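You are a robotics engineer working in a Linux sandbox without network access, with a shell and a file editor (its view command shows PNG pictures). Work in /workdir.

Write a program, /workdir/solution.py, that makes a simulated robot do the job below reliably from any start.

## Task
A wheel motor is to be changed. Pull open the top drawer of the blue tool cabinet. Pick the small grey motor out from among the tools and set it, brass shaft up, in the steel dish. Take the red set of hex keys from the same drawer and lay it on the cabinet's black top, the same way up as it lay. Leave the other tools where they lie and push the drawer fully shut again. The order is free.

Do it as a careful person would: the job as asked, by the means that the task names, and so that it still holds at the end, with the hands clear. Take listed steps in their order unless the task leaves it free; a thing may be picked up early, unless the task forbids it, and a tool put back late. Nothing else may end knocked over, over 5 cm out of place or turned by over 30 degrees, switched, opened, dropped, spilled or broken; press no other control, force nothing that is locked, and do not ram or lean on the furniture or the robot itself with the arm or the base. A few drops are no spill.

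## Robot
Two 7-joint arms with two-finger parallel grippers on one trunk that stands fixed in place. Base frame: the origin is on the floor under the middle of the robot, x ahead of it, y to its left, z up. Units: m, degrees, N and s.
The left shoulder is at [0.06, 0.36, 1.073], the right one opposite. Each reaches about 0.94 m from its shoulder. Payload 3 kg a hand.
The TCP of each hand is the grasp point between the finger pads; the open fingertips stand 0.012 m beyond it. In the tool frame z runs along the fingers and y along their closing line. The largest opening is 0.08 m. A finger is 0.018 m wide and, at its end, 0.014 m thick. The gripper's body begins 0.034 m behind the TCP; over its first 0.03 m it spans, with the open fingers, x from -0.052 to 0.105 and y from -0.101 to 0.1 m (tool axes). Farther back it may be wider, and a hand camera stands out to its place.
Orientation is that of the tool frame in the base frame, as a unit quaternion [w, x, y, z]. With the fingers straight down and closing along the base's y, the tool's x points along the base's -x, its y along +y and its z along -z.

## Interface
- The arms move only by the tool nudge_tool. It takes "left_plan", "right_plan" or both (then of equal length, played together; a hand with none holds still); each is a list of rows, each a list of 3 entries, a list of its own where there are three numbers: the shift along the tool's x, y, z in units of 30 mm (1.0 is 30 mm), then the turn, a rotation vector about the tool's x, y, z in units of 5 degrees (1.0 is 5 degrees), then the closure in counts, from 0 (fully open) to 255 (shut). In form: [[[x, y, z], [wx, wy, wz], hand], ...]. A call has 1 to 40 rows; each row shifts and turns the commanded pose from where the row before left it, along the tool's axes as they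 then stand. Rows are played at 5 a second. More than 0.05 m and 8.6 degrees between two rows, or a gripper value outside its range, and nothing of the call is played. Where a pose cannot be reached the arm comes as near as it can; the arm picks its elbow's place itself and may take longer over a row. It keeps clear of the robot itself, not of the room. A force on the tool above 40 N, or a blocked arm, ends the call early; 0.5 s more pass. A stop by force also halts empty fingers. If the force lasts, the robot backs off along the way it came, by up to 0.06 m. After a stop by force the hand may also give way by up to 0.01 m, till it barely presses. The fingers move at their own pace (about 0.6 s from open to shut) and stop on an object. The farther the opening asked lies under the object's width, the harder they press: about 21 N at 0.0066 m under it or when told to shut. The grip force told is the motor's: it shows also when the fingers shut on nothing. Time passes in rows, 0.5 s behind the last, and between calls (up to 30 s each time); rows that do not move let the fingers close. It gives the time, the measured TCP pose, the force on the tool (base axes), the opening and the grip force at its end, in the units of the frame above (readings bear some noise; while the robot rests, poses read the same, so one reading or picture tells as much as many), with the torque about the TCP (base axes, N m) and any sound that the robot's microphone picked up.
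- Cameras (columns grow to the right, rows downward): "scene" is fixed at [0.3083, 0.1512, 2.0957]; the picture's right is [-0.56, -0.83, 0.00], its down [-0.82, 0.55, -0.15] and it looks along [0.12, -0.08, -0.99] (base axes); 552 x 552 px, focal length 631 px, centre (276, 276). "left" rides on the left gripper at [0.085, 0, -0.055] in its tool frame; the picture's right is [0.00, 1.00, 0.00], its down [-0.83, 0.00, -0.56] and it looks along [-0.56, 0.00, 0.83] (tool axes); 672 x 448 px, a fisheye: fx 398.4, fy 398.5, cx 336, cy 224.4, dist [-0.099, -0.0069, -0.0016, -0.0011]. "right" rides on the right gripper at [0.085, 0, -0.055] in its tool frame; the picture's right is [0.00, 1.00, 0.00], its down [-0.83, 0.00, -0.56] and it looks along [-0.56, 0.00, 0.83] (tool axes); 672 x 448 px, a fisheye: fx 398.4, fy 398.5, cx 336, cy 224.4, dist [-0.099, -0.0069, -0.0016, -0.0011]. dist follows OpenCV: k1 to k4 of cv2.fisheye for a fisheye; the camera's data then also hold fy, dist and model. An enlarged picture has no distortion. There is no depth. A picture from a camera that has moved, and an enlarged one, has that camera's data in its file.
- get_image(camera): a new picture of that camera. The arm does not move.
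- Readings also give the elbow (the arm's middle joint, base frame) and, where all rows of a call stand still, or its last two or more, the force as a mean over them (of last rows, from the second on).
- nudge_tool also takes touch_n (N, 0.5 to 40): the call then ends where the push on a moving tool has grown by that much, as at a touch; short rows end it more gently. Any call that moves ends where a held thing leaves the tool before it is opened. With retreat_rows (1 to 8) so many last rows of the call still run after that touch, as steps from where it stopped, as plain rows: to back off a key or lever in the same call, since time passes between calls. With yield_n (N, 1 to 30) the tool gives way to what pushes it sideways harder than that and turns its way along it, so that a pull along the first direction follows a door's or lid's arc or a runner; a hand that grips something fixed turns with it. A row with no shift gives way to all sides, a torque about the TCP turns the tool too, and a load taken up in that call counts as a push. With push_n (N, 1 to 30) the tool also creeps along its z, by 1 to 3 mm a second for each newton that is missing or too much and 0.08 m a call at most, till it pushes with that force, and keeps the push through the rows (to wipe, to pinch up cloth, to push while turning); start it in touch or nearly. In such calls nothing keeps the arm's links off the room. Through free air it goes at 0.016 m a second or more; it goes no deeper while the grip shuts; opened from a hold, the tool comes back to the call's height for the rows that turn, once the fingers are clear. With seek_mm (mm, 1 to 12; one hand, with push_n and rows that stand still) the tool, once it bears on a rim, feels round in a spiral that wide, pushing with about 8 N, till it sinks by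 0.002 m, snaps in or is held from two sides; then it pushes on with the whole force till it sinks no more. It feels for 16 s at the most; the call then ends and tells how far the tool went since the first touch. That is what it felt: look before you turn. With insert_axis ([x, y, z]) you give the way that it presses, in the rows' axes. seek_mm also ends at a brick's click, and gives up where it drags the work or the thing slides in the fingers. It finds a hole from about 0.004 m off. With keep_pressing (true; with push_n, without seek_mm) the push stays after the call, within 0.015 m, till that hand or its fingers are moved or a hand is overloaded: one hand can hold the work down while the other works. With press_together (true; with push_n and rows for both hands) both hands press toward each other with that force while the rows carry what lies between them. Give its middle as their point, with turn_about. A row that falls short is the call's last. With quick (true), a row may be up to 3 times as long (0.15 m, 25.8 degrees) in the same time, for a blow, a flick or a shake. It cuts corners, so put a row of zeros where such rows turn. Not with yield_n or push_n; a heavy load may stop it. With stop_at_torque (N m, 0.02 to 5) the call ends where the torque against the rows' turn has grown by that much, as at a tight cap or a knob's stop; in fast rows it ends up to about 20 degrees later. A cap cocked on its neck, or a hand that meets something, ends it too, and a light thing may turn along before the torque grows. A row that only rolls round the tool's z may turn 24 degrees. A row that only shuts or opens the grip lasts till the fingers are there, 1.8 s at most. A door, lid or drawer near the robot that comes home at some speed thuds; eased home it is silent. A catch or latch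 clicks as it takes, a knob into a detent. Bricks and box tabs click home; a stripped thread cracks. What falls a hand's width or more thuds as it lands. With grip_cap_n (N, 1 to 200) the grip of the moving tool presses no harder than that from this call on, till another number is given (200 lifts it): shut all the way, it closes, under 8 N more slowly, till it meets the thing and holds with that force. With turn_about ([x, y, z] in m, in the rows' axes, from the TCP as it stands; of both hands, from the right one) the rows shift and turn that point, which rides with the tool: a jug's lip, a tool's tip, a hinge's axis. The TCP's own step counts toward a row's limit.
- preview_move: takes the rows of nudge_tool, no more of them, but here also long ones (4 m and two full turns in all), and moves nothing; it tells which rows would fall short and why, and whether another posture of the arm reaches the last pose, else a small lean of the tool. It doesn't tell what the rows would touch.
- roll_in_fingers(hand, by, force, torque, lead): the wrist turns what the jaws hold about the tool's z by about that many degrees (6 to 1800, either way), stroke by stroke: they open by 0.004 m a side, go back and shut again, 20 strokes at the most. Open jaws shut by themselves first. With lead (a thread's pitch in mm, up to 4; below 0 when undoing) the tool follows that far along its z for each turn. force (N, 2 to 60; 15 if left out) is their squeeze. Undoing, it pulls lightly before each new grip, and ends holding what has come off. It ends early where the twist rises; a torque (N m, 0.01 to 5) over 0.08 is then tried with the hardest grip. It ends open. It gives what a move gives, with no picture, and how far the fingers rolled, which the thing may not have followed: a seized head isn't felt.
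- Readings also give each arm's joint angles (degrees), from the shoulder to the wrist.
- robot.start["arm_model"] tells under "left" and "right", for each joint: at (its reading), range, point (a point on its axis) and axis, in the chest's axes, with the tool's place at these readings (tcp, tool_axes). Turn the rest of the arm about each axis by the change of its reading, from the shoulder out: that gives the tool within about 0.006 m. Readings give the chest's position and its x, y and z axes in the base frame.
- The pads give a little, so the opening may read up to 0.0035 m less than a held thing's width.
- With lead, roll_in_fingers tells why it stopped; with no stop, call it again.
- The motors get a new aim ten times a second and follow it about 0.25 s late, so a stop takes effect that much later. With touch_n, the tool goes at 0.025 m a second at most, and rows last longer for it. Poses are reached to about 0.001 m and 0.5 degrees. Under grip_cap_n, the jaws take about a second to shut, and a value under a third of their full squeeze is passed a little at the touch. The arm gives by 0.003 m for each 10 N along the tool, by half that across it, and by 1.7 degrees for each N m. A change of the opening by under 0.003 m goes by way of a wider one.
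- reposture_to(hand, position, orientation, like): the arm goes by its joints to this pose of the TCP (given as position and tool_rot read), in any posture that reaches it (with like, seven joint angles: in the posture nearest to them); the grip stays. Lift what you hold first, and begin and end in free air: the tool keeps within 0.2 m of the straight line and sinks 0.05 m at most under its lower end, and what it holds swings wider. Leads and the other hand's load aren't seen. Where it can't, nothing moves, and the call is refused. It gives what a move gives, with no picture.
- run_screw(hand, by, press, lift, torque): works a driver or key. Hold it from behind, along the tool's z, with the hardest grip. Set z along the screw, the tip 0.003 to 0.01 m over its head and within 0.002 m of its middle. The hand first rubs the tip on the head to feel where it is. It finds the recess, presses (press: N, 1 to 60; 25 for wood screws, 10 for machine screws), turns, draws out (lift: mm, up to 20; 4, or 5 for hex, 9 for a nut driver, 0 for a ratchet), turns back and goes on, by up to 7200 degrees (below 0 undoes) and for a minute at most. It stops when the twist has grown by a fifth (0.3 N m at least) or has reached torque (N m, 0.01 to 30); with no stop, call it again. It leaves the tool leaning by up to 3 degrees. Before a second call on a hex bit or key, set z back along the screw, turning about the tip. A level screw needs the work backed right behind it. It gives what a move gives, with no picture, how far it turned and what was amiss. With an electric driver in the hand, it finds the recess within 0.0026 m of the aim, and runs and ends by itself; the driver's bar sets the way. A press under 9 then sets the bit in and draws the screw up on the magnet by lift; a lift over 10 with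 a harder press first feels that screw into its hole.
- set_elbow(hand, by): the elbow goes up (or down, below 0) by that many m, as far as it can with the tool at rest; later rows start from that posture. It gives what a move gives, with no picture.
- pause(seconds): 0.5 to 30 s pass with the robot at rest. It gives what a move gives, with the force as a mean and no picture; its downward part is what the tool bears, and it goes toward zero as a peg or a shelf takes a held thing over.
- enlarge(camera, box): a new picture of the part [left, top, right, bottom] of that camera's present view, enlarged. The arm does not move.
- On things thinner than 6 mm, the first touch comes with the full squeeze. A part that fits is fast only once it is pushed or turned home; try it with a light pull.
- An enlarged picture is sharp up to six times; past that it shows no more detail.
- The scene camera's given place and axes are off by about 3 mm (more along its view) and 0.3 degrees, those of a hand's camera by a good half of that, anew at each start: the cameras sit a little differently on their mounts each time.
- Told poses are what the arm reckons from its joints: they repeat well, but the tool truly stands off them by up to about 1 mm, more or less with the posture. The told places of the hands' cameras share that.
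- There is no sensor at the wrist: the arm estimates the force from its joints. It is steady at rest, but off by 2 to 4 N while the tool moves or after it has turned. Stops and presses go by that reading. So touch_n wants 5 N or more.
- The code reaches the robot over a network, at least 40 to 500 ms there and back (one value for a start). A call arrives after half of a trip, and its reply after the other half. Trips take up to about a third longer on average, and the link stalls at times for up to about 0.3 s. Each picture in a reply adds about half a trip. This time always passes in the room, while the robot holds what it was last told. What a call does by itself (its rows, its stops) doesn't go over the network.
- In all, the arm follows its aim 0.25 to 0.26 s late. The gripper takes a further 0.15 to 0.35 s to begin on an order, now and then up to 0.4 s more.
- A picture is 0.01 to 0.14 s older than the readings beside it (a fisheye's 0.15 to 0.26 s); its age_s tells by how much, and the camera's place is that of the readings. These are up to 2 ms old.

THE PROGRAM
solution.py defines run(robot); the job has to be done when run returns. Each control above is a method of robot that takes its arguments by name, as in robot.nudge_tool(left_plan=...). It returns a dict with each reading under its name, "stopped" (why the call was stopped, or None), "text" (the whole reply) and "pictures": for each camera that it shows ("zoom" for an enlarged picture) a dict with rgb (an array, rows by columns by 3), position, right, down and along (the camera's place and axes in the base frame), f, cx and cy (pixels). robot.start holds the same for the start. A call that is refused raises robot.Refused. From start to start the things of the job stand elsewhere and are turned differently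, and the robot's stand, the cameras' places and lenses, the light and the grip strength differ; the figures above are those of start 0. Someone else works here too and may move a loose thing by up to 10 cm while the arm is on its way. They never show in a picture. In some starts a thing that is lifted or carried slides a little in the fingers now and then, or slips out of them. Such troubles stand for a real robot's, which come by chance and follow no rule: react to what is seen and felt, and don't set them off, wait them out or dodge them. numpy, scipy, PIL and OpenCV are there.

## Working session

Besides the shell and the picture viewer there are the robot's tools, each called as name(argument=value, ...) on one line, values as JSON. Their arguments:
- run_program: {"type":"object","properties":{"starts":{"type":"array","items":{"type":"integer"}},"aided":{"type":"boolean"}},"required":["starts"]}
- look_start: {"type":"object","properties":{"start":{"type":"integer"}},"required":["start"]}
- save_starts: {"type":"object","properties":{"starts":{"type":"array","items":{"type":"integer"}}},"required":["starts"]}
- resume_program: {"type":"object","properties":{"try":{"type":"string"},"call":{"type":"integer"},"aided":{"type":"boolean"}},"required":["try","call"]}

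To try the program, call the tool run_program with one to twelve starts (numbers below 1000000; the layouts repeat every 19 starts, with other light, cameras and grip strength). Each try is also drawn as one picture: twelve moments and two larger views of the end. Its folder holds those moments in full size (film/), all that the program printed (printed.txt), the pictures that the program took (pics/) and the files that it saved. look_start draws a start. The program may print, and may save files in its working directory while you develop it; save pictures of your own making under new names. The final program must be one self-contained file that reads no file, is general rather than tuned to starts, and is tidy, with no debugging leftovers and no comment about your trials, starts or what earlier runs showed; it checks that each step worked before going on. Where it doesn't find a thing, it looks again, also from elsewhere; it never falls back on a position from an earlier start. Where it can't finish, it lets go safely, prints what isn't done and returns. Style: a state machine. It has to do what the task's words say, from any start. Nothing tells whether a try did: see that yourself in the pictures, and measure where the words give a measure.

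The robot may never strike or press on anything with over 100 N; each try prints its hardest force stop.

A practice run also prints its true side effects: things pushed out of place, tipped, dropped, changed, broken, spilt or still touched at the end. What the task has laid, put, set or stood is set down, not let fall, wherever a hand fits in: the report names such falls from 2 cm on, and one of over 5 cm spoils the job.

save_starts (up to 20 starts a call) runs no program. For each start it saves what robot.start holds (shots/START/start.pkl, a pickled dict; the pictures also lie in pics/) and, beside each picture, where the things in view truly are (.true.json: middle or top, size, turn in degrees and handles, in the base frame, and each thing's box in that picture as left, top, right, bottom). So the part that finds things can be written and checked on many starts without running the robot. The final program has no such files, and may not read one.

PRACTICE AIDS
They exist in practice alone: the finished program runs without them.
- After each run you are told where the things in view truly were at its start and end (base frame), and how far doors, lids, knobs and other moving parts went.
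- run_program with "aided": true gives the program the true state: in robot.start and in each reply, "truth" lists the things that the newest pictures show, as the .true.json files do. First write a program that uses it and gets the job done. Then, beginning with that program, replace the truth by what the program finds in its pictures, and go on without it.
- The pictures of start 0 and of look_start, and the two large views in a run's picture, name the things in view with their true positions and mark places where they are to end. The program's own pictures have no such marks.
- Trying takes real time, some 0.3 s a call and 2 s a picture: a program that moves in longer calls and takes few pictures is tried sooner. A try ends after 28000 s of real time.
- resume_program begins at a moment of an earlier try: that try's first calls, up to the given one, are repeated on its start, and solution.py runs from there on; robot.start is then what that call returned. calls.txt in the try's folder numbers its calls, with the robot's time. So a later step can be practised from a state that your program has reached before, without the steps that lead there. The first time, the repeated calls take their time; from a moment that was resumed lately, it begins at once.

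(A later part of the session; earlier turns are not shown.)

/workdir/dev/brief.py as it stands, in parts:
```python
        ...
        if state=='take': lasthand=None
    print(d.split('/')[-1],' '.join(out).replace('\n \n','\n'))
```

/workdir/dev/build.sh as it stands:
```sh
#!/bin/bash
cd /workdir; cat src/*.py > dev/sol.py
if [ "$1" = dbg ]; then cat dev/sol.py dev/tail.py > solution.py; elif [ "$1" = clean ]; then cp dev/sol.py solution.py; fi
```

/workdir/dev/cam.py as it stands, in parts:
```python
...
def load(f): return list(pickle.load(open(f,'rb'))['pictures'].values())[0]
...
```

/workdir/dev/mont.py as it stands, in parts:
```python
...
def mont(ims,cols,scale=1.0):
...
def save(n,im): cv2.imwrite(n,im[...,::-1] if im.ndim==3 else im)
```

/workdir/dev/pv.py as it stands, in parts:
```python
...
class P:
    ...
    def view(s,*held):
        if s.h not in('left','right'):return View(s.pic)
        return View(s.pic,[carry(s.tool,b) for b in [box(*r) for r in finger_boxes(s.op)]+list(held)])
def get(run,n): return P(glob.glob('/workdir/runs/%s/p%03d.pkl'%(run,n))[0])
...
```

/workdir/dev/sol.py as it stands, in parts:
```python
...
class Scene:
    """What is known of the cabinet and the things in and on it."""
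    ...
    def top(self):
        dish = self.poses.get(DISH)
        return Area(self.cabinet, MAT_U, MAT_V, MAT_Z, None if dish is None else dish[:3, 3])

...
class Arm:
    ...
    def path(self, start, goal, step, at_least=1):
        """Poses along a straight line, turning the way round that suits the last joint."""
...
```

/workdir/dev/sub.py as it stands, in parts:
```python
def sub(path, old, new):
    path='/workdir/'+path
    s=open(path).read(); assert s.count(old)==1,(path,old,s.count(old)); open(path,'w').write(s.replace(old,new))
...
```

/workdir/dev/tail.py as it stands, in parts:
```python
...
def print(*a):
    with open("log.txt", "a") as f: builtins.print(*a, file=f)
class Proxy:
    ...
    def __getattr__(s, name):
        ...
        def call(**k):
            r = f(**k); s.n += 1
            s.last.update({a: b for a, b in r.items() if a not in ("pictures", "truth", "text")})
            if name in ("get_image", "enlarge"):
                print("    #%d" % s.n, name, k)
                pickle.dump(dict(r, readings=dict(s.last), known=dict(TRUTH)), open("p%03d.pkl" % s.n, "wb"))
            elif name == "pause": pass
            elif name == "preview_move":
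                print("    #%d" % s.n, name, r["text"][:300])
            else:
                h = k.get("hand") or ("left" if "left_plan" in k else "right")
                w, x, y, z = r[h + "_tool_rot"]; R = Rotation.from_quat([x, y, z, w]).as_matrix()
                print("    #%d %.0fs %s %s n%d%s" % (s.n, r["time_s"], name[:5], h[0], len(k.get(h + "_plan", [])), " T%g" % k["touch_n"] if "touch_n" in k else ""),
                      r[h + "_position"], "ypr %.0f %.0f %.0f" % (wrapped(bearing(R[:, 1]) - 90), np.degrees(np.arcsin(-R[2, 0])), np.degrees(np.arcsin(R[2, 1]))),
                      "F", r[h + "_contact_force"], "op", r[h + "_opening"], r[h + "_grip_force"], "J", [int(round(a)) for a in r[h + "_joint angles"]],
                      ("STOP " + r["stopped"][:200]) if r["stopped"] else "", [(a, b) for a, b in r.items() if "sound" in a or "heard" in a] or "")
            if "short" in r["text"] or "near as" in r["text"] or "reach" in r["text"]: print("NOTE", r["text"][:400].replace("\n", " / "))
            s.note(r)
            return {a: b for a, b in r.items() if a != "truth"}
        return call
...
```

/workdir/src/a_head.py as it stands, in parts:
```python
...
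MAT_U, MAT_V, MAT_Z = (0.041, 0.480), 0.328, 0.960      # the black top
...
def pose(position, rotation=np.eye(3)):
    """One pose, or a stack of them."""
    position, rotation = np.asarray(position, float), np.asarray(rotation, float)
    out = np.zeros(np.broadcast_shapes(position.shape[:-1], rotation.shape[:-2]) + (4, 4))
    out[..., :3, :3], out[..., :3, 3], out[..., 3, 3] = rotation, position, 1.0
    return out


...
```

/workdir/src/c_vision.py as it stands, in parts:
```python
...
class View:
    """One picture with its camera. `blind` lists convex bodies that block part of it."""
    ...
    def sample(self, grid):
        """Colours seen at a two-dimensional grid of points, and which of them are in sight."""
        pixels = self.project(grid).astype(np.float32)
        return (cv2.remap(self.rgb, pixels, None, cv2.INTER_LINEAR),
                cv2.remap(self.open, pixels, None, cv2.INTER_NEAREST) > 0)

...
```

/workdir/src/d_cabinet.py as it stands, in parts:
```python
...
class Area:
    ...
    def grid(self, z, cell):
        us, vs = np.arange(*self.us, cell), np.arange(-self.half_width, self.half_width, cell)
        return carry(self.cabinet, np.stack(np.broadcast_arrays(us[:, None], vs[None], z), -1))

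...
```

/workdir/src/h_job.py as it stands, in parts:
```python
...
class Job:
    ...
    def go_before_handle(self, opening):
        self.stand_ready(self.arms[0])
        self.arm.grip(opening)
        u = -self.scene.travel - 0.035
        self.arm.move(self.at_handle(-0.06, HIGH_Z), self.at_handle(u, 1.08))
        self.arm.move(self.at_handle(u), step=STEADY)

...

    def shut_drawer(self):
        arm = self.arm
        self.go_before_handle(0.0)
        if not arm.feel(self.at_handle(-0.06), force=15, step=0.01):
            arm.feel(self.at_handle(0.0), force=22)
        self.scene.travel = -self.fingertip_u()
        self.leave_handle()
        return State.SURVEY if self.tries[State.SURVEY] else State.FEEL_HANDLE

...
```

```bash
cd /workdir && cat dev/sub.py && python - <<'E'
import sys;sys.path.insert(0,'dev')
from sub import *
sub('src/h_job.py','''    def shut_drawer(self):
        arm = self.arm
        self.go_before_handle(0.0)
''','''    def shut_drawer(self):
        self.go_before_handle(0.0)
        arm = self.arm
''')
sub('dev/tail.py','''            if "short" in r["text"] or "near as" in r["text"] or "reach" in r["text"]: print("NOTE", r["text"][:400].replace("\\n", " / "))
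''','''            extra = [l for l in r["text"].split("\\n") if ("short" in l or "near as" in l or "reach" in l)]
            if extra: print("NOTE", " / ".join(extra)[:250])
''')
sub('dev/brief.py',"print(d.split('/')[-1],' '.join(out).replace('\\n \\n','\\n'))","print(d.split('/')[-1],' '.join(out).replace('\\n \\n','\\n')[:2200])")
E
dev/build.sh dbg; grep -v NOTE runs/014_start3/log.txt | awk '/== survey/{f=1} f' | head -50 | cut -c1-170
```

```text
def sub(path, old, new):
    path='/workdir/'+path
    s=open(path).read(); assert s.count(old)==1,(path,old,s.count(old)); open(path,'w').write(s.replace(old,new))
def between(path, a, b, new):
    path='/workdir/'+path
    s=open(path).read(); assert s.count(a)==1,(path,a,s.count(a)); i=s.index(a); j=s.index(b,i) if b else len(s)
    open(path,'w').write(s[:i]+new+s[j:])
== survey
    #23 51s nudge r n6 [0.4486, 0.0847, 1.2] ypr 0 -20 -0 F [-1.9, -2.7, -0.6] op 0.0796 0.0 J [34, 16, 11, 77, 11, 101, 46]  
    #25 get_image {'camera': 'right'}
    #26 54s nudge r n5 [0.4486, -0.0958, 1.1999] ypr -0 -20 -0 F [-0.6, 0.1, -1.0] op 0.0796 0.0 J [25, -5, 5, 104, 10, 99, 30]  
    #28 get_image {'camera': 'right'}
    #29 57s nudge r n5 [0.5676, -0.0147, 1.2498] ypr 0 15 0 F [0.0, -2.0, -2.4] op 0.0796 0.1 J [28, 2, 9, 93, -9, 73, 39]  
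    #31 get_image {'camera': 'right'}
  seen: dish [-3. -2.] 0 t0/0 | hex  [ 3. -4.] 0 t0/0 | moto [-2. -2.] 0 t0/0 | tape [-1. -0.] 2 t0/1 cpu 1.3
  cabinet err [ 0.4 -5.1] yaw 0.16 travel 0.3607 0.3606
== choose
  grasp: hex key set left cost 0.4 [ 0.424 -0.144  0.87 ] w 0.036 op 0.051 hold [-0.011 -0.     0.004]
== inspect
    #32 65s nudge r n18 [0.2819, -0.6616, 1.2738] ypr -55 -0 1 F [-2.6, 1.2, -0.2] op 0.0796 0.1 J [2, -43, -35, 118, -23, 98, 26]  
    #33 67s repos r n0 [0.2797, -0.6599, 1.2729] ypr -55 0 0 F [-0.7, -0.8, 0.1] op 0.0796 0.0 J [-52, -32, -1, 120, -1, 92, 2]  
    #35 72s nudge l n15 [0.4496, 0.1199, 1.1991] ypr 0 0 0 F [-1.5, 0.3, 2.2] op 0.08 0.1 J [-27, -30, 47, 119, 21, 83, 13]  
    #36 74s repos l n0 [0.4502, 0.1202, 1.1992] ypr 0 0 -0 F [-1.3, 0.4, 1.1] op 0.08 0.0 J [32, -19, 0, 120, 0, 79, 32]  
    #38 78s nudge l n10 [0.49, -0.1623, 1.0321] ypr -15 -22 0 F [-1.2, 0.4, 0.1] op 0.08 0.1 J [41, 40, 9, 64, 6, 95, 34]  
    #40 get_image {'camera': 'left'}
INSPECT: the hex key set is no longer there
== recover
    #41 81s nudge l n5 [0.4647, -0.1317, 1.1493] ypr -15 -22 0 F [-0.7, 0.0, -3.0] op 0.08 0.0 J [40, 31, 10, 62, 7, 106, 35]  
== survey
    #42 82s nudge l n4 [0.4474, 0.0035, 1.1999] ypr 1 -20 -0 F [-0.5, -1.4, 0.0] op 0.08 0.0 J [32, 4, 6, 93, 12, 99, 38]  
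    #44 get_image {'camera': 'left'}
    #45 86s nudge l n5 [0.4477, 0.1837, 1.2] ypr 0 -20 0 F [-2.0, 1.9, 0.3] op 0.08 0.1 J [23, -12, -2, 110, 7, 100, 22]  
    #47 get_image {'camera': 'left'}
    #48 90s nudge l n5 [0.5667, 0.1059, 1.2509] ypr 0 15 -0 F [-0.4, 0.3, 1.6] op 0.08 0.1 J [25, -7, 4, 104, -7, 70, 30]  
    #50 get_image {'camera': 'left'}
  seen: dish [-3. -1.] 0 t0/0 | hex  [-1. -1.] -1 t0/0 | moto [-1. -0.] 1 t0/0 cpu 3.7
  cabinet err [ 0.4 -5.1] yaw 0.16 travel 0.3607 0.3606
== choose
  grasp: hex key set left cost 0.1 [ 0.43  -0.146  0.87 ] w 0.036 op 0.051 hold [ 0.    -0.     0.004]
== inspect
    #51 99s nudge l n11 [0.4805, -0.1752, 1.0327] ypr -30 -22 -0 F [-1.3, -1.1, -0.9] op 0.08 0.1 J [43, 44, 12, 57, 0, 100, 23]  
    #53 get_image {'camera': 'left'}
INSPECT: the hex key set is no longer there
== recover
    #54 102s nudge l n5 [0.4561, -0.1446, 1.1491] ypr -30 -22 -0 F [-2.4, 2.5, 0.4] op 0.08 0.0 J [42, 35, 13, 54, 1, 111, 24]  
== survey
    #55 104s nudge l n4 [0.4482, 0.0036, 1.2] ypr 0 -20 0 F [-0.6, 0.9, -1.8] op 0.08 0.0 J [31, 4, 7, 93, 12, 99, 38]  
    #57 get_image {'camera': 'left'}
    #58 108s nudge l n5 [0.4471, 0.1851, 1.2005] ypr 0 -20 0 F [-1.6, -1.8, -1.7] op 0.08 0.1 J [22, -12, -1, 111, 7, 100, 21]  
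    #60 get_image {'camera': 'left'}
    #61 111s nudge l n5 [0.5674, 0.1048, 1.2507] ypr 0 15 -0 F [-2.8, 3.3, 1.6] op 0.08 0.2 J [24, -7, 5, 104, -7, 70, 31]  
    #63 get_image {'camera': 'left'}
  seen: dish [-3. -2.] 0 t0/0 | hex  [177. 377.] -62 t180/0 | moto [-1.  0.] 0 t0/0 cpu 3.5
  cabinet err [ 0.4 -5.1] yaw 0.16 travel 0.3607 0.3606
== choose
  grasp: motor right cost 1.0 [0.38  0.123 0.873] w 0.0455 op 0.060 hold [-0.003  0.     0.008]
== inspect
```

```bash
cd /workdir && ls runs/014_start3/*.pkl | xargs -n1 basename | tr '\n' ' '; cat dev/mont.py
```

```text
p006.pkl p025.pkl p028.pkl p031.pkl p040.pkl p044.pkl p047.pkl p050.pkl p053.pkl p057.pkl p060.pkl p063.pkl p072.pkl p075.pkl p082.pkl p090.pkl p093.pkl p096.pkl p105.pkl p109.pkl p112.pkl p115.pkl p118.pkl p121.pkl p124.pkl p127.pkl p130.pkl p133.pkl import pickle,numpy as np,cv2,sys
def mont(ims,cols,scale=1.0):
    ims=[cv2.resize(i,None,fx=scale,fy=scale,interpolation=cv2.INTER_AREA) for i in ims]
    h=max(i.shape[0] for i in ims);w=max(i.shape[1] for i in ims)
    rows=(len(ims)+cols-1)//cols
    out=np.zeros((rows*h,cols*w,3),np.uint8)
    for k,i in enumerate(ims):
        if i.ndim==2:i=np.dstack([i]*3)
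        out[(k//cols)*h:(k//cols)*h+i.shape[0],(k%cols)*w:(k%cols)*w+i.shape[1]]=i
    return out
def save(n,im): cv2.imwrite(n,im[...,::-1] if im.ndim==3 else im)
```

```bash
cd /workdir && python dev/pv.py 014_start3:28,31,40,44,50,53
```

```text
(no output)
```

View /workdir/dev/m.png

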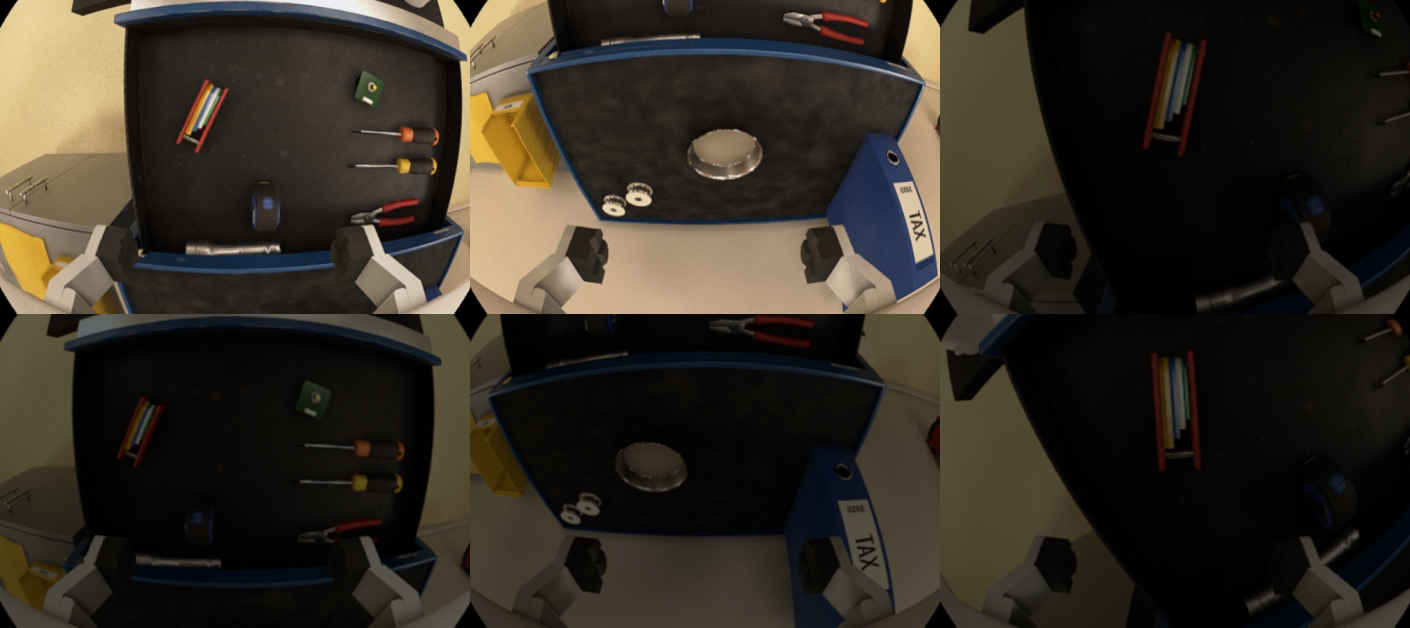

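save_starts(starts=[19,20,21,22,23,24,25,26,27,28,29,30,31,32,33,34,35,36,37,38])

```text
shots/19: start.pkl, pics/000_scene.true.json, pics/000_right.true.json, pics/000_left.true.json
shots/20: start.pkl, pics/000_scene.true.json, pics/000_right.true.json, pics/000_left.true.json
shots/21: start.pkl, pics/000_scene.true.json, pics/000_right.true.json, pics/000_left.true.json
shots/22: start.pkl, pics/000_scene.true.json, pics/000_right.true.json, pics/000_left.true.json
shots/23: start.pkl, pics/000_scene.true.json, pics/000_right.true.json, pics/000_left.true.json
shots/24: start.pkl, pics/000_scene.true.json, pics/000_right.true.json, pics/000_left.true.json
shots/25: start.pkl, pics/000_scene.true.json, pics/000_right.true.json, pics/000_left.true.json
shots/26: start.pkl, pics/000_scene.true.json, pics/000_right.true.json, pics/000_left.true.json
shots/27: start.pkl, pics/000_scene.true.json, pics/000_right.true.json, pics/000_left.true.json
shots/28: start.pkl, pics/000_scene.true.json, pics/000_right.true.json, pics/000_left.true.json
shots/29: start.pkl, pics/000_scene.true.json, pics/000_right.true.json, pics/000_left.true.json
shots/30: start.pkl, pics/000_scene.true.json, pics/000_right.true.json, pics/000_left.true.json
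shots/31: start.pkl, pics/000_scene.true.json, pics/000_right.true.json, pics/000_left.true.json
shots/32: start.pkl, pics/000_scene.true.json, pics/000_right.true.json, pics/000_left.true.json
shots/33: start.pkl, pics/000_scene.true.json, pics/000_right.true.json, pics/000_left.true.json
shots/34: start.pkl, pics/000_scene.true.json, pics/000_right.true.json, pics/000_left.true.json
shots/35: start.pkl, pics/000_scene.true.json, pics/000_right.true.json, pics/000_left.true.json
shots/36: start.pkl, pics/000_scene.true.json, pics/000_right.true.json, pics/000_left.true.json
shots/37: start.pkl, pics/000_scene.true.json, pics/000_right.true.json, pics/000_left.true.json
shots/38: start.pkl, pics/000_scene.true.json, pics/000_right.true.json, pics/000_left.true.json
```

```bash
cd /workdir && ls shots | tr '\n' ' '; cat dev/data.py
```

```text
0 1 10 11 12 13 14 15 16 17 18 19 2 20 21 22 23 24 25 26 27 28 29 3 30 31 32 33 34 35 36 37 38 4 5 6 7 8 9 import glob,pickle,numpy as np
def rd(i): return (glob.glob(f'/workdir/runs/004_start{i}')+glob.glob(f'/workdir/runs/005_start{i}'))[0]
def full(i,n): return pickle.load(open(f'{rd(i)}/{n}.pkl','rb'))
def pic(i,n): return list(full(i,n)['pictures'].values())[0]
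def truth(i,names=('s1','s2','t1','m1','k1','e','d1')):
    T={}
    for n in names: T.update({t['name']:t for t in full(i,n)['truth']})
    return T
```

```bash
cd /workdir && cat > dev/t7.py <<'E'
import sys,pickle;sys.path.insert(0,'dev')
from mont import *
ims=[]
for i in range(39):
    s=pickle.load(open(f'shots/{i}/start.pkl','rb'))
    o=[]
    for h in('left','right'):
        im=s['pictures'][h]['rgb'].copy();c=im[30:300,120:550].reshape(-1,3)
        o.append('%s med %s p95 %s'%(h[0],np.median(c,0).astype(int),np.percentile(c,95,0).astype(int)))
        cv2.putText(im,f'{i}{h[0]}',(10,60),0,2,(255,0,255),4);ims.append(im)
    print(i,*o)
save('dev/m.png',mont(ims,10,0.28))
E
python dev/t7.py
```

```text
0 l med [138 119  95] p95 [231 198 147] r med [133 113  91] p95 [219 187 135]
1 l med [138 120  96] p95 [223 201 152] r med [123 103  83] p95 [203 173 127]
2 l med [141 123 101] p95 [241 215 161] r med [125 108  85] p95 [210 187 141]
3 l med [12 13 18] p95 [89 83 66] r med [131 111  87] p95 [213 186 151]
4 l med [145 130 102] p95 [228 208 151] r med [57 60 38] p95 [227 199 159]
5 l med [56 65 75] p95 [237 212 185] r med [138 120  94] p95 [224 198 145]
6 l med [161 132 105] p95 [255 222 163] r med [149 130 107] p95 [237 209 155]
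7 l med [46 43 38] p95 [216 195 149] r med [140 118  94] p95 [225 197 156]
8 l med [56 51 44] p95 [252 237 182] r med [133 117  88] p95 [215 191 144]
9 l med [168 143 119] p95 [254 229 178] r med [107  91  61] p95 [222 192 151]
10 l med [151 132 111] p95 [253 240 206] r med [126 110  94] p95 [240 217 185]
11 l med [141 123  98] p95 [227 203 150] r med [70 70 44] p95 [254 219 174]
12 l med [43 42 51] p95 [211 186 143] r med [54 55 33] p95 [206 179 139]
13 l med [48 41 33] p95 [176 144 106] r med [159 141 110] p95 [247 218 167]
14 l med [55 66 77] p95 [229 205 158] r med [147 129  92] p95 [228 205 160]
15 l med [138 122 100] p95 [237 216 174] r med [95 83 67] p95 [216 186 150]
16 l med [122 114 104] p95 [228 220 176] r med [94 83 51] p95 [217 183 149]
17 l med [158 148 128] p95 [254 241 185] r med [55 67 48] p95 [199 193 165]
18 l med [147 128 114] p95 [255 240 202] r med [62 56 44] p95 [233 209 180]
19 l med [140 126 109] p95 [251 227 172] r med [75 70 37] p95 [196 163 131]
20 l med [143 124 107] p95 [239 219 176] r med [128 106  87] p95 [220 194 161]
21 l med [51 48 41] p95 [244 228 201] r med [152 135 103] p95 [239 218 159]
22 l med [119 106 105] p95 [255 229 185] r med [95 85 69] p95 [205 182 143]
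23 l med [166 137 103] p95 [244 211 152] r med [137 119 102] p95 [219 197 152]
24 l med [148 131 109] p95 [235 215 180] r med [91 83 48] p95 [205 182 139]
25 l med [123 109  94] p95 [229 206 160] r med [117  94  57] p95 [211 176 139]
26 l med [137 124 105] p95 [247 226 178] r med [127 116  99] p95 [216 199 154]
27 l med [36 34 30] p95 [126 108  86] r med [114 101  90] p95 [224 202 168]
28 l med [75 75 82] p95 [219 188 163] r med [77 74 48] p95 [196 174 140]
29 l med [103  92  78] p95 [217 196 146] r med [122 108  81] p95 [209 186 141]
30 l med [144 127 100] p95 [235 211 155] r med [119 102  85] p95 [218 193 148]
31 l med [163 136 111] p95 [244 208 159] r med [150 115  88] p95 [244 202 150]
32 l med [43 40 37] p95 [226 211 169] r med [87 82 69] p95 [194 183 160]
33 l med [49 44 37] p95 [245 220 177] r med [136 119  97] p95 [221 196 154]
34 l med [57 56 62] p95 [255 236 203] r med [149 126  88] p95 [234 202 150]
35 l med [59 55 72] p95 [243 220 186] r med [167 141 100] p95 [255 225 185]
36 l med [140 116  96] p95 [255 220 164] r med [52 51 38] p95 [212 187 149]
37 l med [143 122  93] p95 [221 198 151] r med [85 86 55] p95 [253 214 169]
38 l med [137 121  99] p95 [214 193 147] r med [128 110  90] p95 [212 189 144]
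```

View /workdir/dev/m.png

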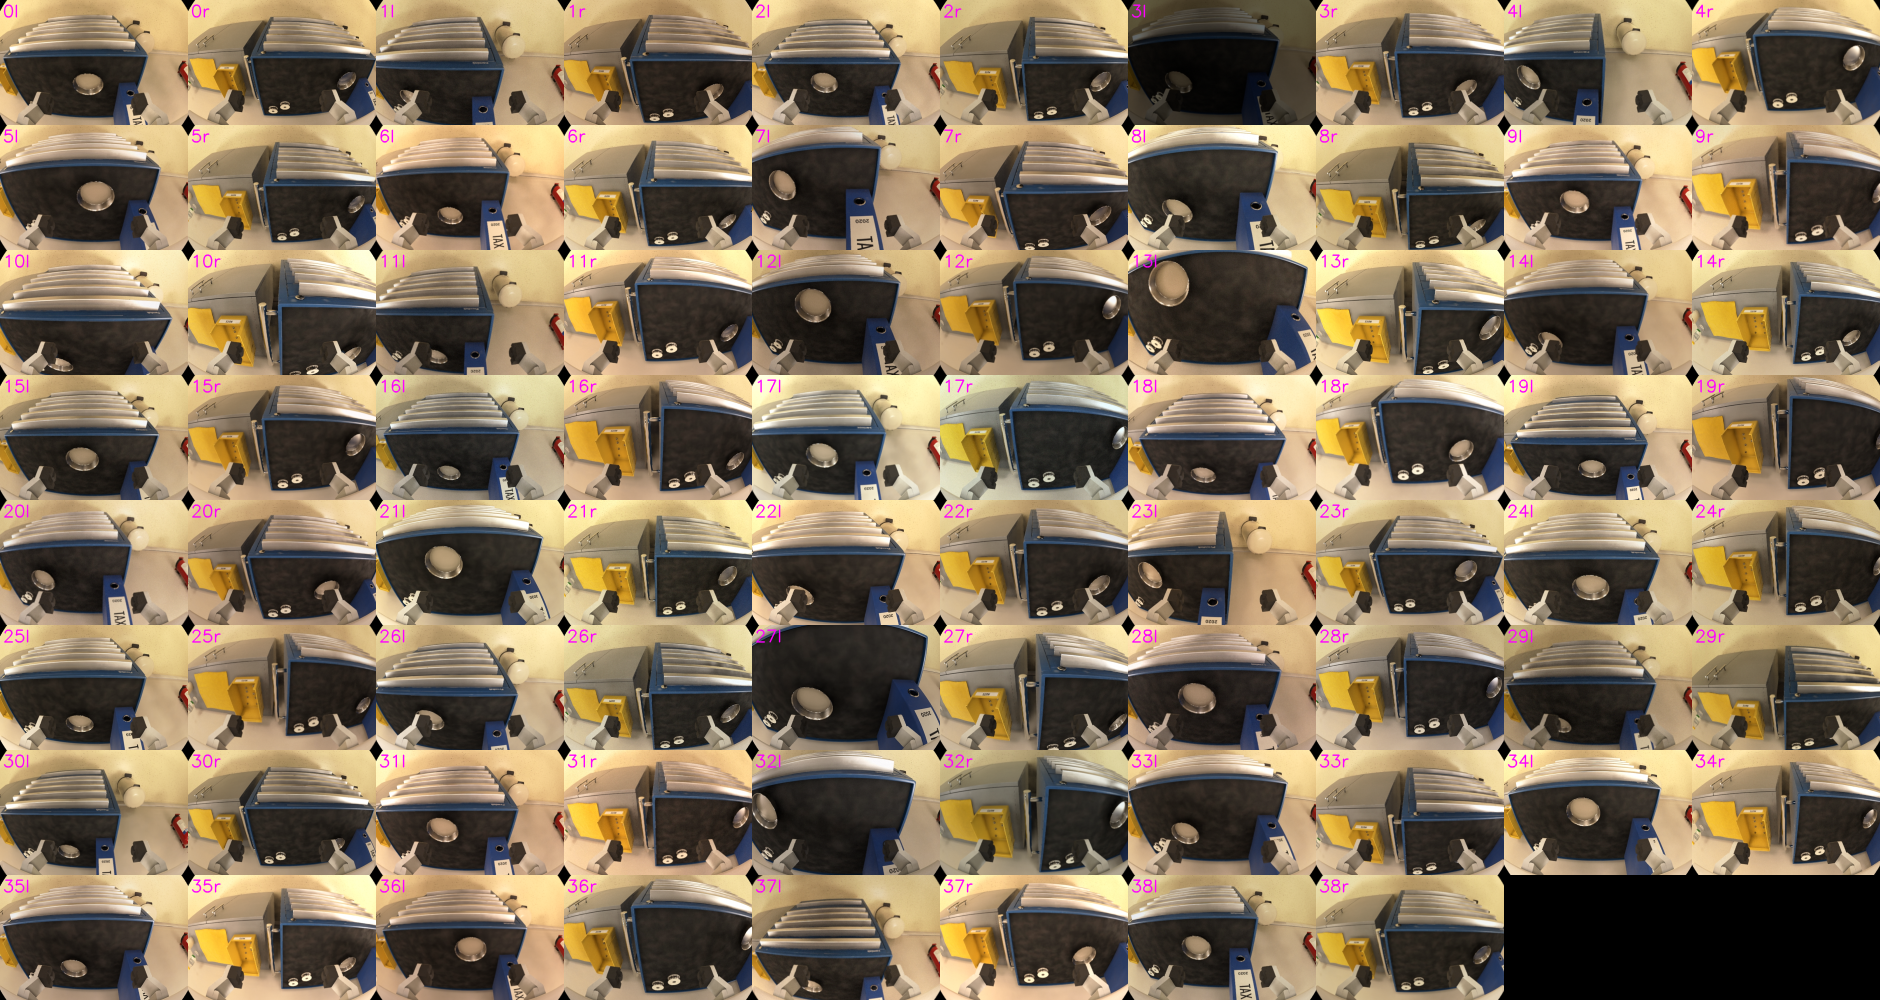

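```bash
cd /workdir && cat > dev/t7.py <<'E'
import sys,pickle,json;sys.path.insert(0,'dev')
from pv import *
A=[]
for i in range(39):
    s=pickle.load(open(f'shots/{i}/start.pkl','rb'))
    T={}
    for h in('left','right','scene'):
        j=json.load(open(f'shots/{i}/pics/000_{h}.true.json'));j=j if isinstance(j,list) else j.get('things',j)
        T.update({t['name']:t for t in j})
    d=T['top tool cabinet drawer'];sc=Scene(pose([*d['handles'][0][:2],0]))
    o=[]
    for h in('left','right'):
        v=View(s['pictures'][h]);rgb,seen=v.sample(sc.top.grid(MAT_Z,0.01));m=np.median(rgb[seen],0)
        g=v.rgb.mean(2)[v.open>0]
        c=rgb[seen];gr=c.mean(1);lo,hi=np.percentile(gr,[10,50]);m=c[(gr>=lo)&(gr<=hi)].mean(0)
        o.append('%s %.2f %4.1f r/g %.2f b/g %.2f p90 %3d'%(h[0],seen.mean(),m.mean(),m[0]/m[1],m[2]/m[1],np.percentile(g,90)));A.append([*m,np.percentile(g,90)])
    print(i,*o,d['handles'][0][:2])
print(np.median(A,0))
for run in('014_start3','014_start6'):
  for f in sorted(glob.glob(f'runs/{run}/p*.pkl'))[1:14]:
    p=P(f);v=p.view();o=[]
    for a in(p.scene.top,p.scene.tray):
        rgb,seen=v.sample(a.grid(a.z,0.01))
        if seen.mean()<0.1:o.append('-');continue
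        c=rgb[seen];gr=c.mean(1);lo,hi=np.percentile(gr,[10,50]);m=c[(gr>=lo)&(gr<=hi)].mean(0)
        o.append('%.2f %4.1f r/g %.2f b/g %.2f'%(seen.mean(),m.mean(),m[0]/m[1],m[2]/m[1]))
    print(f[-8:],p.h,o,'%.0f'%v.black)
E
python dev/t7.py
```

```text
0 l 1.00 31.7 r/g 1.17 b/g 0.79 p90 189 r 1.00 30.1 r/g 1.17 b/g 0.80 p90 189 [0.598, 0.1]
1 l 0.98 31.2 r/g 1.16 b/g 0.83 p90 185 r 0.97 28.8 r/g 1.22 b/g 0.81 p90 172 [0.598, 0.0]
2 l 1.00 29.8 r/g 1.15 b/g 0.85 p90 201 r 0.97 31.2 r/g 1.14 b/g 0.83 p90 179 [0.598, 0.0]
3 l 1.00  5.2 r/g 1.14 b/g 0.80 p90  73 r 0.97 32.0 r/g 1.14 b/g 0.86 p90 191 [0.598, 0.05]
4 l 0.91 32.6 r/g 1.10 b/g 0.85 p90 190 r 0.99 32.4 r/g 1.16 b/g 0.81 p90 195 [0.598, 0.05]
5 l 1.00 31.3 r/g 1.19 b/g 0.83 p90 195 r 1.00 30.6 r/g 1.16 b/g 0.82 p90 194 [0.548, 0.0]
6 l 1.00 33.3 r/g 1.25 b/g 0.79 p90 210 r 0.97 34.8 r/g 1.16 b/g 0.83 p90 204 [0.598, 0.0]
7 l 0.92 30.7 r/g 1.18 b/g 0.85 p90 181 r 0.96 33.2 r/g 1.18 b/g 0.85 p90 191 [0.598, 0.0]
8 l 0.94 38.0 r/g 1.12 b/g 0.83 p90 214 r 0.94 31.8 r/g 1.15 b/g 0.82 p90 190 [0.548, 0.05]
9 l 1.00 37.8 r/g 1.17 b/g 0.86 p90 218 r 0.83 34.4 r/g 1.21 b/g 0.84 p90 198 [0.598, 0.1]
10 l 0.94 33.7 r/g 1.18 b/g 0.83 p90 216 r 0.74 38.2 r/g 1.14 b/g 0.86 p90 206 [0.598, 0.1]
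11 l 0.97 30.7 r/g 1.16 b/g 0.84 p90 187 r 0.97 36.5 r/g 1.18 b/g 0.85 p90 209 [0.598, 0.0]
12 l 0.99 23.1 r/g 1.19 b/g 0.81 p90 169 r 0.96 24.3 r/g 1.17 b/g 0.82 p90 174 [0.598, 0.05]
13 l 0.97 35.9 r/g 1.19 b/g 0.80 p90 174 r 0.83 34.9 r/g 1.13 b/g 0.84 p90 216 [0.548, 0.05]
14 l 1.00 29.0 r/g 1.18 b/g 0.82 p90 190 r 0.91 32.7 r/g 1.11 b/g 0.86 p90 199 [0.598, 0.05]
15 l 1.00 28.6 r/g 1.15 b/g 0.82 p90 196 r 0.96 31.6 r/g 1.18 b/g 0.84 p90 186 [0.548, 0.0]
16 l 1.00 29.5 r/g 1.05 b/g 0.91 p90 198 r 0.83 31.6 r/g 1.17 b/g 0.87 p90 186 [0.598, 0.1]
17 l 1.00 36.4 r/g 1.05 b/g 0.90 p90 225 r 0.94 31.1 r/g 1.00 b/g 0.92 p90 199 [0.598, 0.1]
18 l 1.00 35.9 r/g 1.17 b/g 0.89 p90 223 r 0.98 39.1 r/g 1.13 b/g 0.88 p90 219 [0.548, 0.2]
19 l 1.00 33.4 r/g 1.12 b/g 0.87 p90 212 r 0.81 28.6 r/g 1.16 b/g 0.86 p90 176 [0.598, 0.1]
20 l 1.00 31.9 r/g 1.17 b/g 0.87 p90 200 r 1.00 31.3 r/g 1.20 b/g 0.86 p90 188 [0.598, 0.0]
21 l 1.00 32.7 r/g 1.12 b/g 0.82 p90 207 r 0.97 33.7 r/g 1.12 b/g 0.80 p90 209 [0.598, 0.0]
22 l 0.99 35.6 r/g 1.18 b/g 0.82 p90 213 r 0.90 29.6 r/g 1.15 b/g 0.86 p90 179 [0.598, 0.05]
23 l 0.88 37.6 r/g 1.21 b/g 0.80 p90 197 r 1.00 32.8 r/g 1.14 b/g 0.85 p90 192 [0.598, 0.05]
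24 l 1.00 36.4 r/g 1.14 b/g 0.83 p90 201 r 0.86 26.7 r/g 1.17 b/g 0.80 p90 177 [0.548, 0.0]
25 l 1.00 31.3 r/g 1.15 b/g 0.81 p90 196 r 0.91 27.5 r/g 1.20 b/g 0.83 p90 182 [0.598, 0.0]
26 l 1.00 32.1 r/g 1.13 b/g 0.86 p90 208 r 0.95 32.1 r/g 1.09 b/g 0.87 p90 194 [0.598, 0.0]
27 l 0.92 27.2 r/g 1.11 b/g 0.88 p90 146 r 0.72 29.7 r/g 1.10 b/g 0.88 p90 193 [0.548, 0.05]
28 l 0.99 29.0 r/g 1.20 b/g 0.87 p90 181 r 0.93 28.3 r/g 1.11 b/g 0.90 p90 181 [0.598, 0.1]
29 l 1.00 23.7 r/g 1.16 b/g 0.81 p90 178 r 0.96 32.7 r/g 1.12 b/g 0.82 p90 181 [0.598, 0.1]
30 l 1.00 34.6 r/g 1.12 b/g 0.87 p90 195 r 1.00 31.9 r/g 1.14 b/g 0.84 p90 191 [0.598, 0.0]
31 l 1.00 36.0 r/g 1.22 b/g 0.83 p90 201 r 0.94 34.8 r/g 1.24 b/g 0.82 p90 203 [0.598, 0.05]
32 l 0.89 26.3 r/g 1.12 b/g 0.88 p90 176 r 0.76 27.2 r/g 1.05 b/g 0.88 p90 167 [0.548, 0.05]
33 l 1.00 30.8 r/g 1.19 b/g 0.82 p90 200 r 0.94 33.2 r/g 1.15 b/g 0.86 p90 198 [0.598, 0.05]
34 l 1.00 34.0 r/g 1.15 b/g 0.82 p90 214 r 0.91 32.4 r/g 1.17 b/g 0.82 p90 202 [0.548, 0.0]
35 l 1.00 30.7 r/g 1.19 b/g 0.84 p90 203 r 0.96 41.2 r/g 1.19 b/g 0.85 p90 222 [0.598, 0.1]
36 l 1.00 28.5 r/g 1.24 b/g 0.81 p90 203 r 0.90 30.3 r/g 1.13 b/g 0.87 p90 184 [0.598, 0.1]
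37 l 1.00 37.4 r/g 1.17 b/g 0.84 p90 183 r 0.99 40.0 r/g 1.18 b/g 0.84 p90 221 [0.548, 0.2]
38 l 1.00 31.9 r/g 1.13 b/g 0.85 p90 183 r 0.99 31.0 r/g 1.14 b/g 0.81 p90 187 [0.598, 0.1]
[ 36.64   32.062  27.098 194.93 ]
p025.pkl right ['0.14 34.5 r/g 1.14 b/g 0.86', '0.95 34.4 r/g 1.18 b/g 0.87'] 43
p028.pkl right ['0.18 32.0 r/g 1.14 b/g 0.85', '0.97 32.4 r/g 1.19 b/g 0.87'] 40
p031.pkl right ['0.99 30.7 r/g 1.14 b/g 0.85', '0.22 23.1 r/g 1.21 b/g 0.86'] 36
p040.pkl left ['-', '0.62  4.4 r/g 1.15 b/g 0.79'] 62
p044.pkl left ['0.14  5.6 r/g 1.15 b/g 0.78', '0.95  5.9 r/g 1.19 b/g 0.80'] 57
p047.pkl left ['0.17  5.3 r/g 1.11 b/g 0.84', '0.97  5.0 r/g 1.20 b/g 0.80'] 66
p050.pkl left ['0.99  5.4 r/g 1.13 b/g 0.80', '0.21  3.1 r/g 1.20 b/g 0.81'] 56
p053.pkl left ['-', '0.55  4.1 r/g 1.19 b/g 0.82'] 63
p057.pkl left ['0.15  4.8 r/g 1.16 b/g 0.77', '0.95  5.0 r/g 1.19 b/g 0.80'] 54
p060.pkl left ['0.17  5.5 r/g 1.12 b/g 0.85', '0.97  5.0 r/g 1.20 b/g 0.81'] 67
p063.pkl left ['1.00  6.0 r/g 1.14 b/g 0.80', '0.21  3.5 r/g 1.19 b/g 0.81'] 59
p072.pkl right ['-', '0.53 35.3 r/g 1.14 b/g 0.84'] 44
p075.pkl right ['-', '0.43 32.5 r/g 1.15 b/g 0.84'] 39
p025.pkl right ['0.14 34.3 r/g 1.15 b/g 0.83', '0.96 34.8 r/g 1.19 b/g 0.84'] 42
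p028.pkl right ['0.16 39.6 r/g 1.15 b/g 0.84', '0.97 40.7 r/g 1.19 b/g 0.85'] 49
p031.pkl right ['0.99 34.9 r/g 1.15 b/g 0.83', '0.22 29.2 r/g 1.17 b/g 0.86'] 40
p034.pkl right ['-', '0.51 31.7 r/g 1.18 b/g 0.84'] 43
p037.pkl right ['-', '0.36 28.5 r/g 1.19 b/g 0.85'] 39
p044.pkl right ['0.35 35.0 r/g 1.18 b/g 0.82', '0.62 46.0 r/g 1.16 b/g 0.85'] 43
p052.pkl right ['0.13 38.6 r/g 1.14 b/g 0.84', '0.95 39.3 r/g 1.16 b/g 0.84'] 47
p055.pkl right ['0.17 35.0 r/g 1.17 b/g 0.83', '0.97 37.2 r/g 1.18 b/g 0.85'] 45
p058.pkl right ['1.00 33.7 r/g 1.16 b/g 0.83', '0.21 28.0 r/g 1.18 b/g 0.85'] 39
p067.pkl left ['-', '0.70 43.1 r/g 1.24 b/g 0.80'] 50
p070.pkl left ['-', '0.41 36.4 r/g 1.24 b/g 0.79'] 41
p077.pkl left ['0.42 36.4 r/g 1.15 b/g 0.90', '0.12 50.4 r/g 1.20 b/g 0.79'] 39
p085.pkl left ['0.13 38.0 r/g 1.30 b/g 0.79', '0.95 38.3 r/g 1.27 b/g 0.81'] 44
```

```bash
cd /workdir && cat > dev/t7.py <<'E'
import sys,pickle,json;sys.path.insert(0,'dev')
from pv import *
A=[];B=[]
for i in range(39):
    s=pickle.load(open(f'shots/{i}/start.pkl','rb'))
    T={}
    for h in('left','right','scene'):
        j=json.load(open(f'shots/{i}/pics/000_{h}.true.json'));j=j if isinstance(j,list) else j.get('things',j)
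        T.update({t['name']:t for t in j})
    d=T['top tool cabinet drawer'];sc=Scene(pose([*d['handles'][0][:2],0]))
    for h in('left','right'):
        v=View(s['pictures'][h]);rgb,seen=v.sample(sc.top.grid(MAT_Z,0.01))
        c=rgb[seen];gr=c.mean(1);lo,hi=np.percentile(gr,[10,50]);m=c[(gr>=lo)&(gr<=hi)].mean(0)
        c=v.rgb[v.open>0];g=c.mean(1);m2=c[g<1.8*np.percentile(g,8)].mean(0)
        A.append([m2.mean()/m.mean(),m2[0]/m2[1]/(m[0]/m[1]),m2[2]/m2[1]/(m[2]/m[1])]);B.append(m2)
A=np.array(A);print(A.mean(0),A.std(0),A.min(0),A.max(0),A[6],np.median(B,0))
E
python dev/t7.py
```

```text
[1.147 0.971 1.064] [0.068 0.017 0.035] [0.95  0.93  1.009] [1.247 0.998 1.147] [0.95  0.993 1.02 ] [40.37  36.759 32.97 ]
```

```bash
cd /workdir && sed -i 's/m2=c\[g<1.8\*np.percentile(g,8)\].mean(0)/m2=np.median(c[(g<1.8*np.percentile(g,8))\&(c[:,2]<1.15*c[:,0])],0)/' dev/t7.py && python dev/t7.py
```

```text
[1.109 1.004 0.989] [0.057 0.006 0.012] [0.916 0.994 0.952] [1.249 1.029 1.011] [0.95  1.013 0.967] [40.756 35.765 30.066]
```

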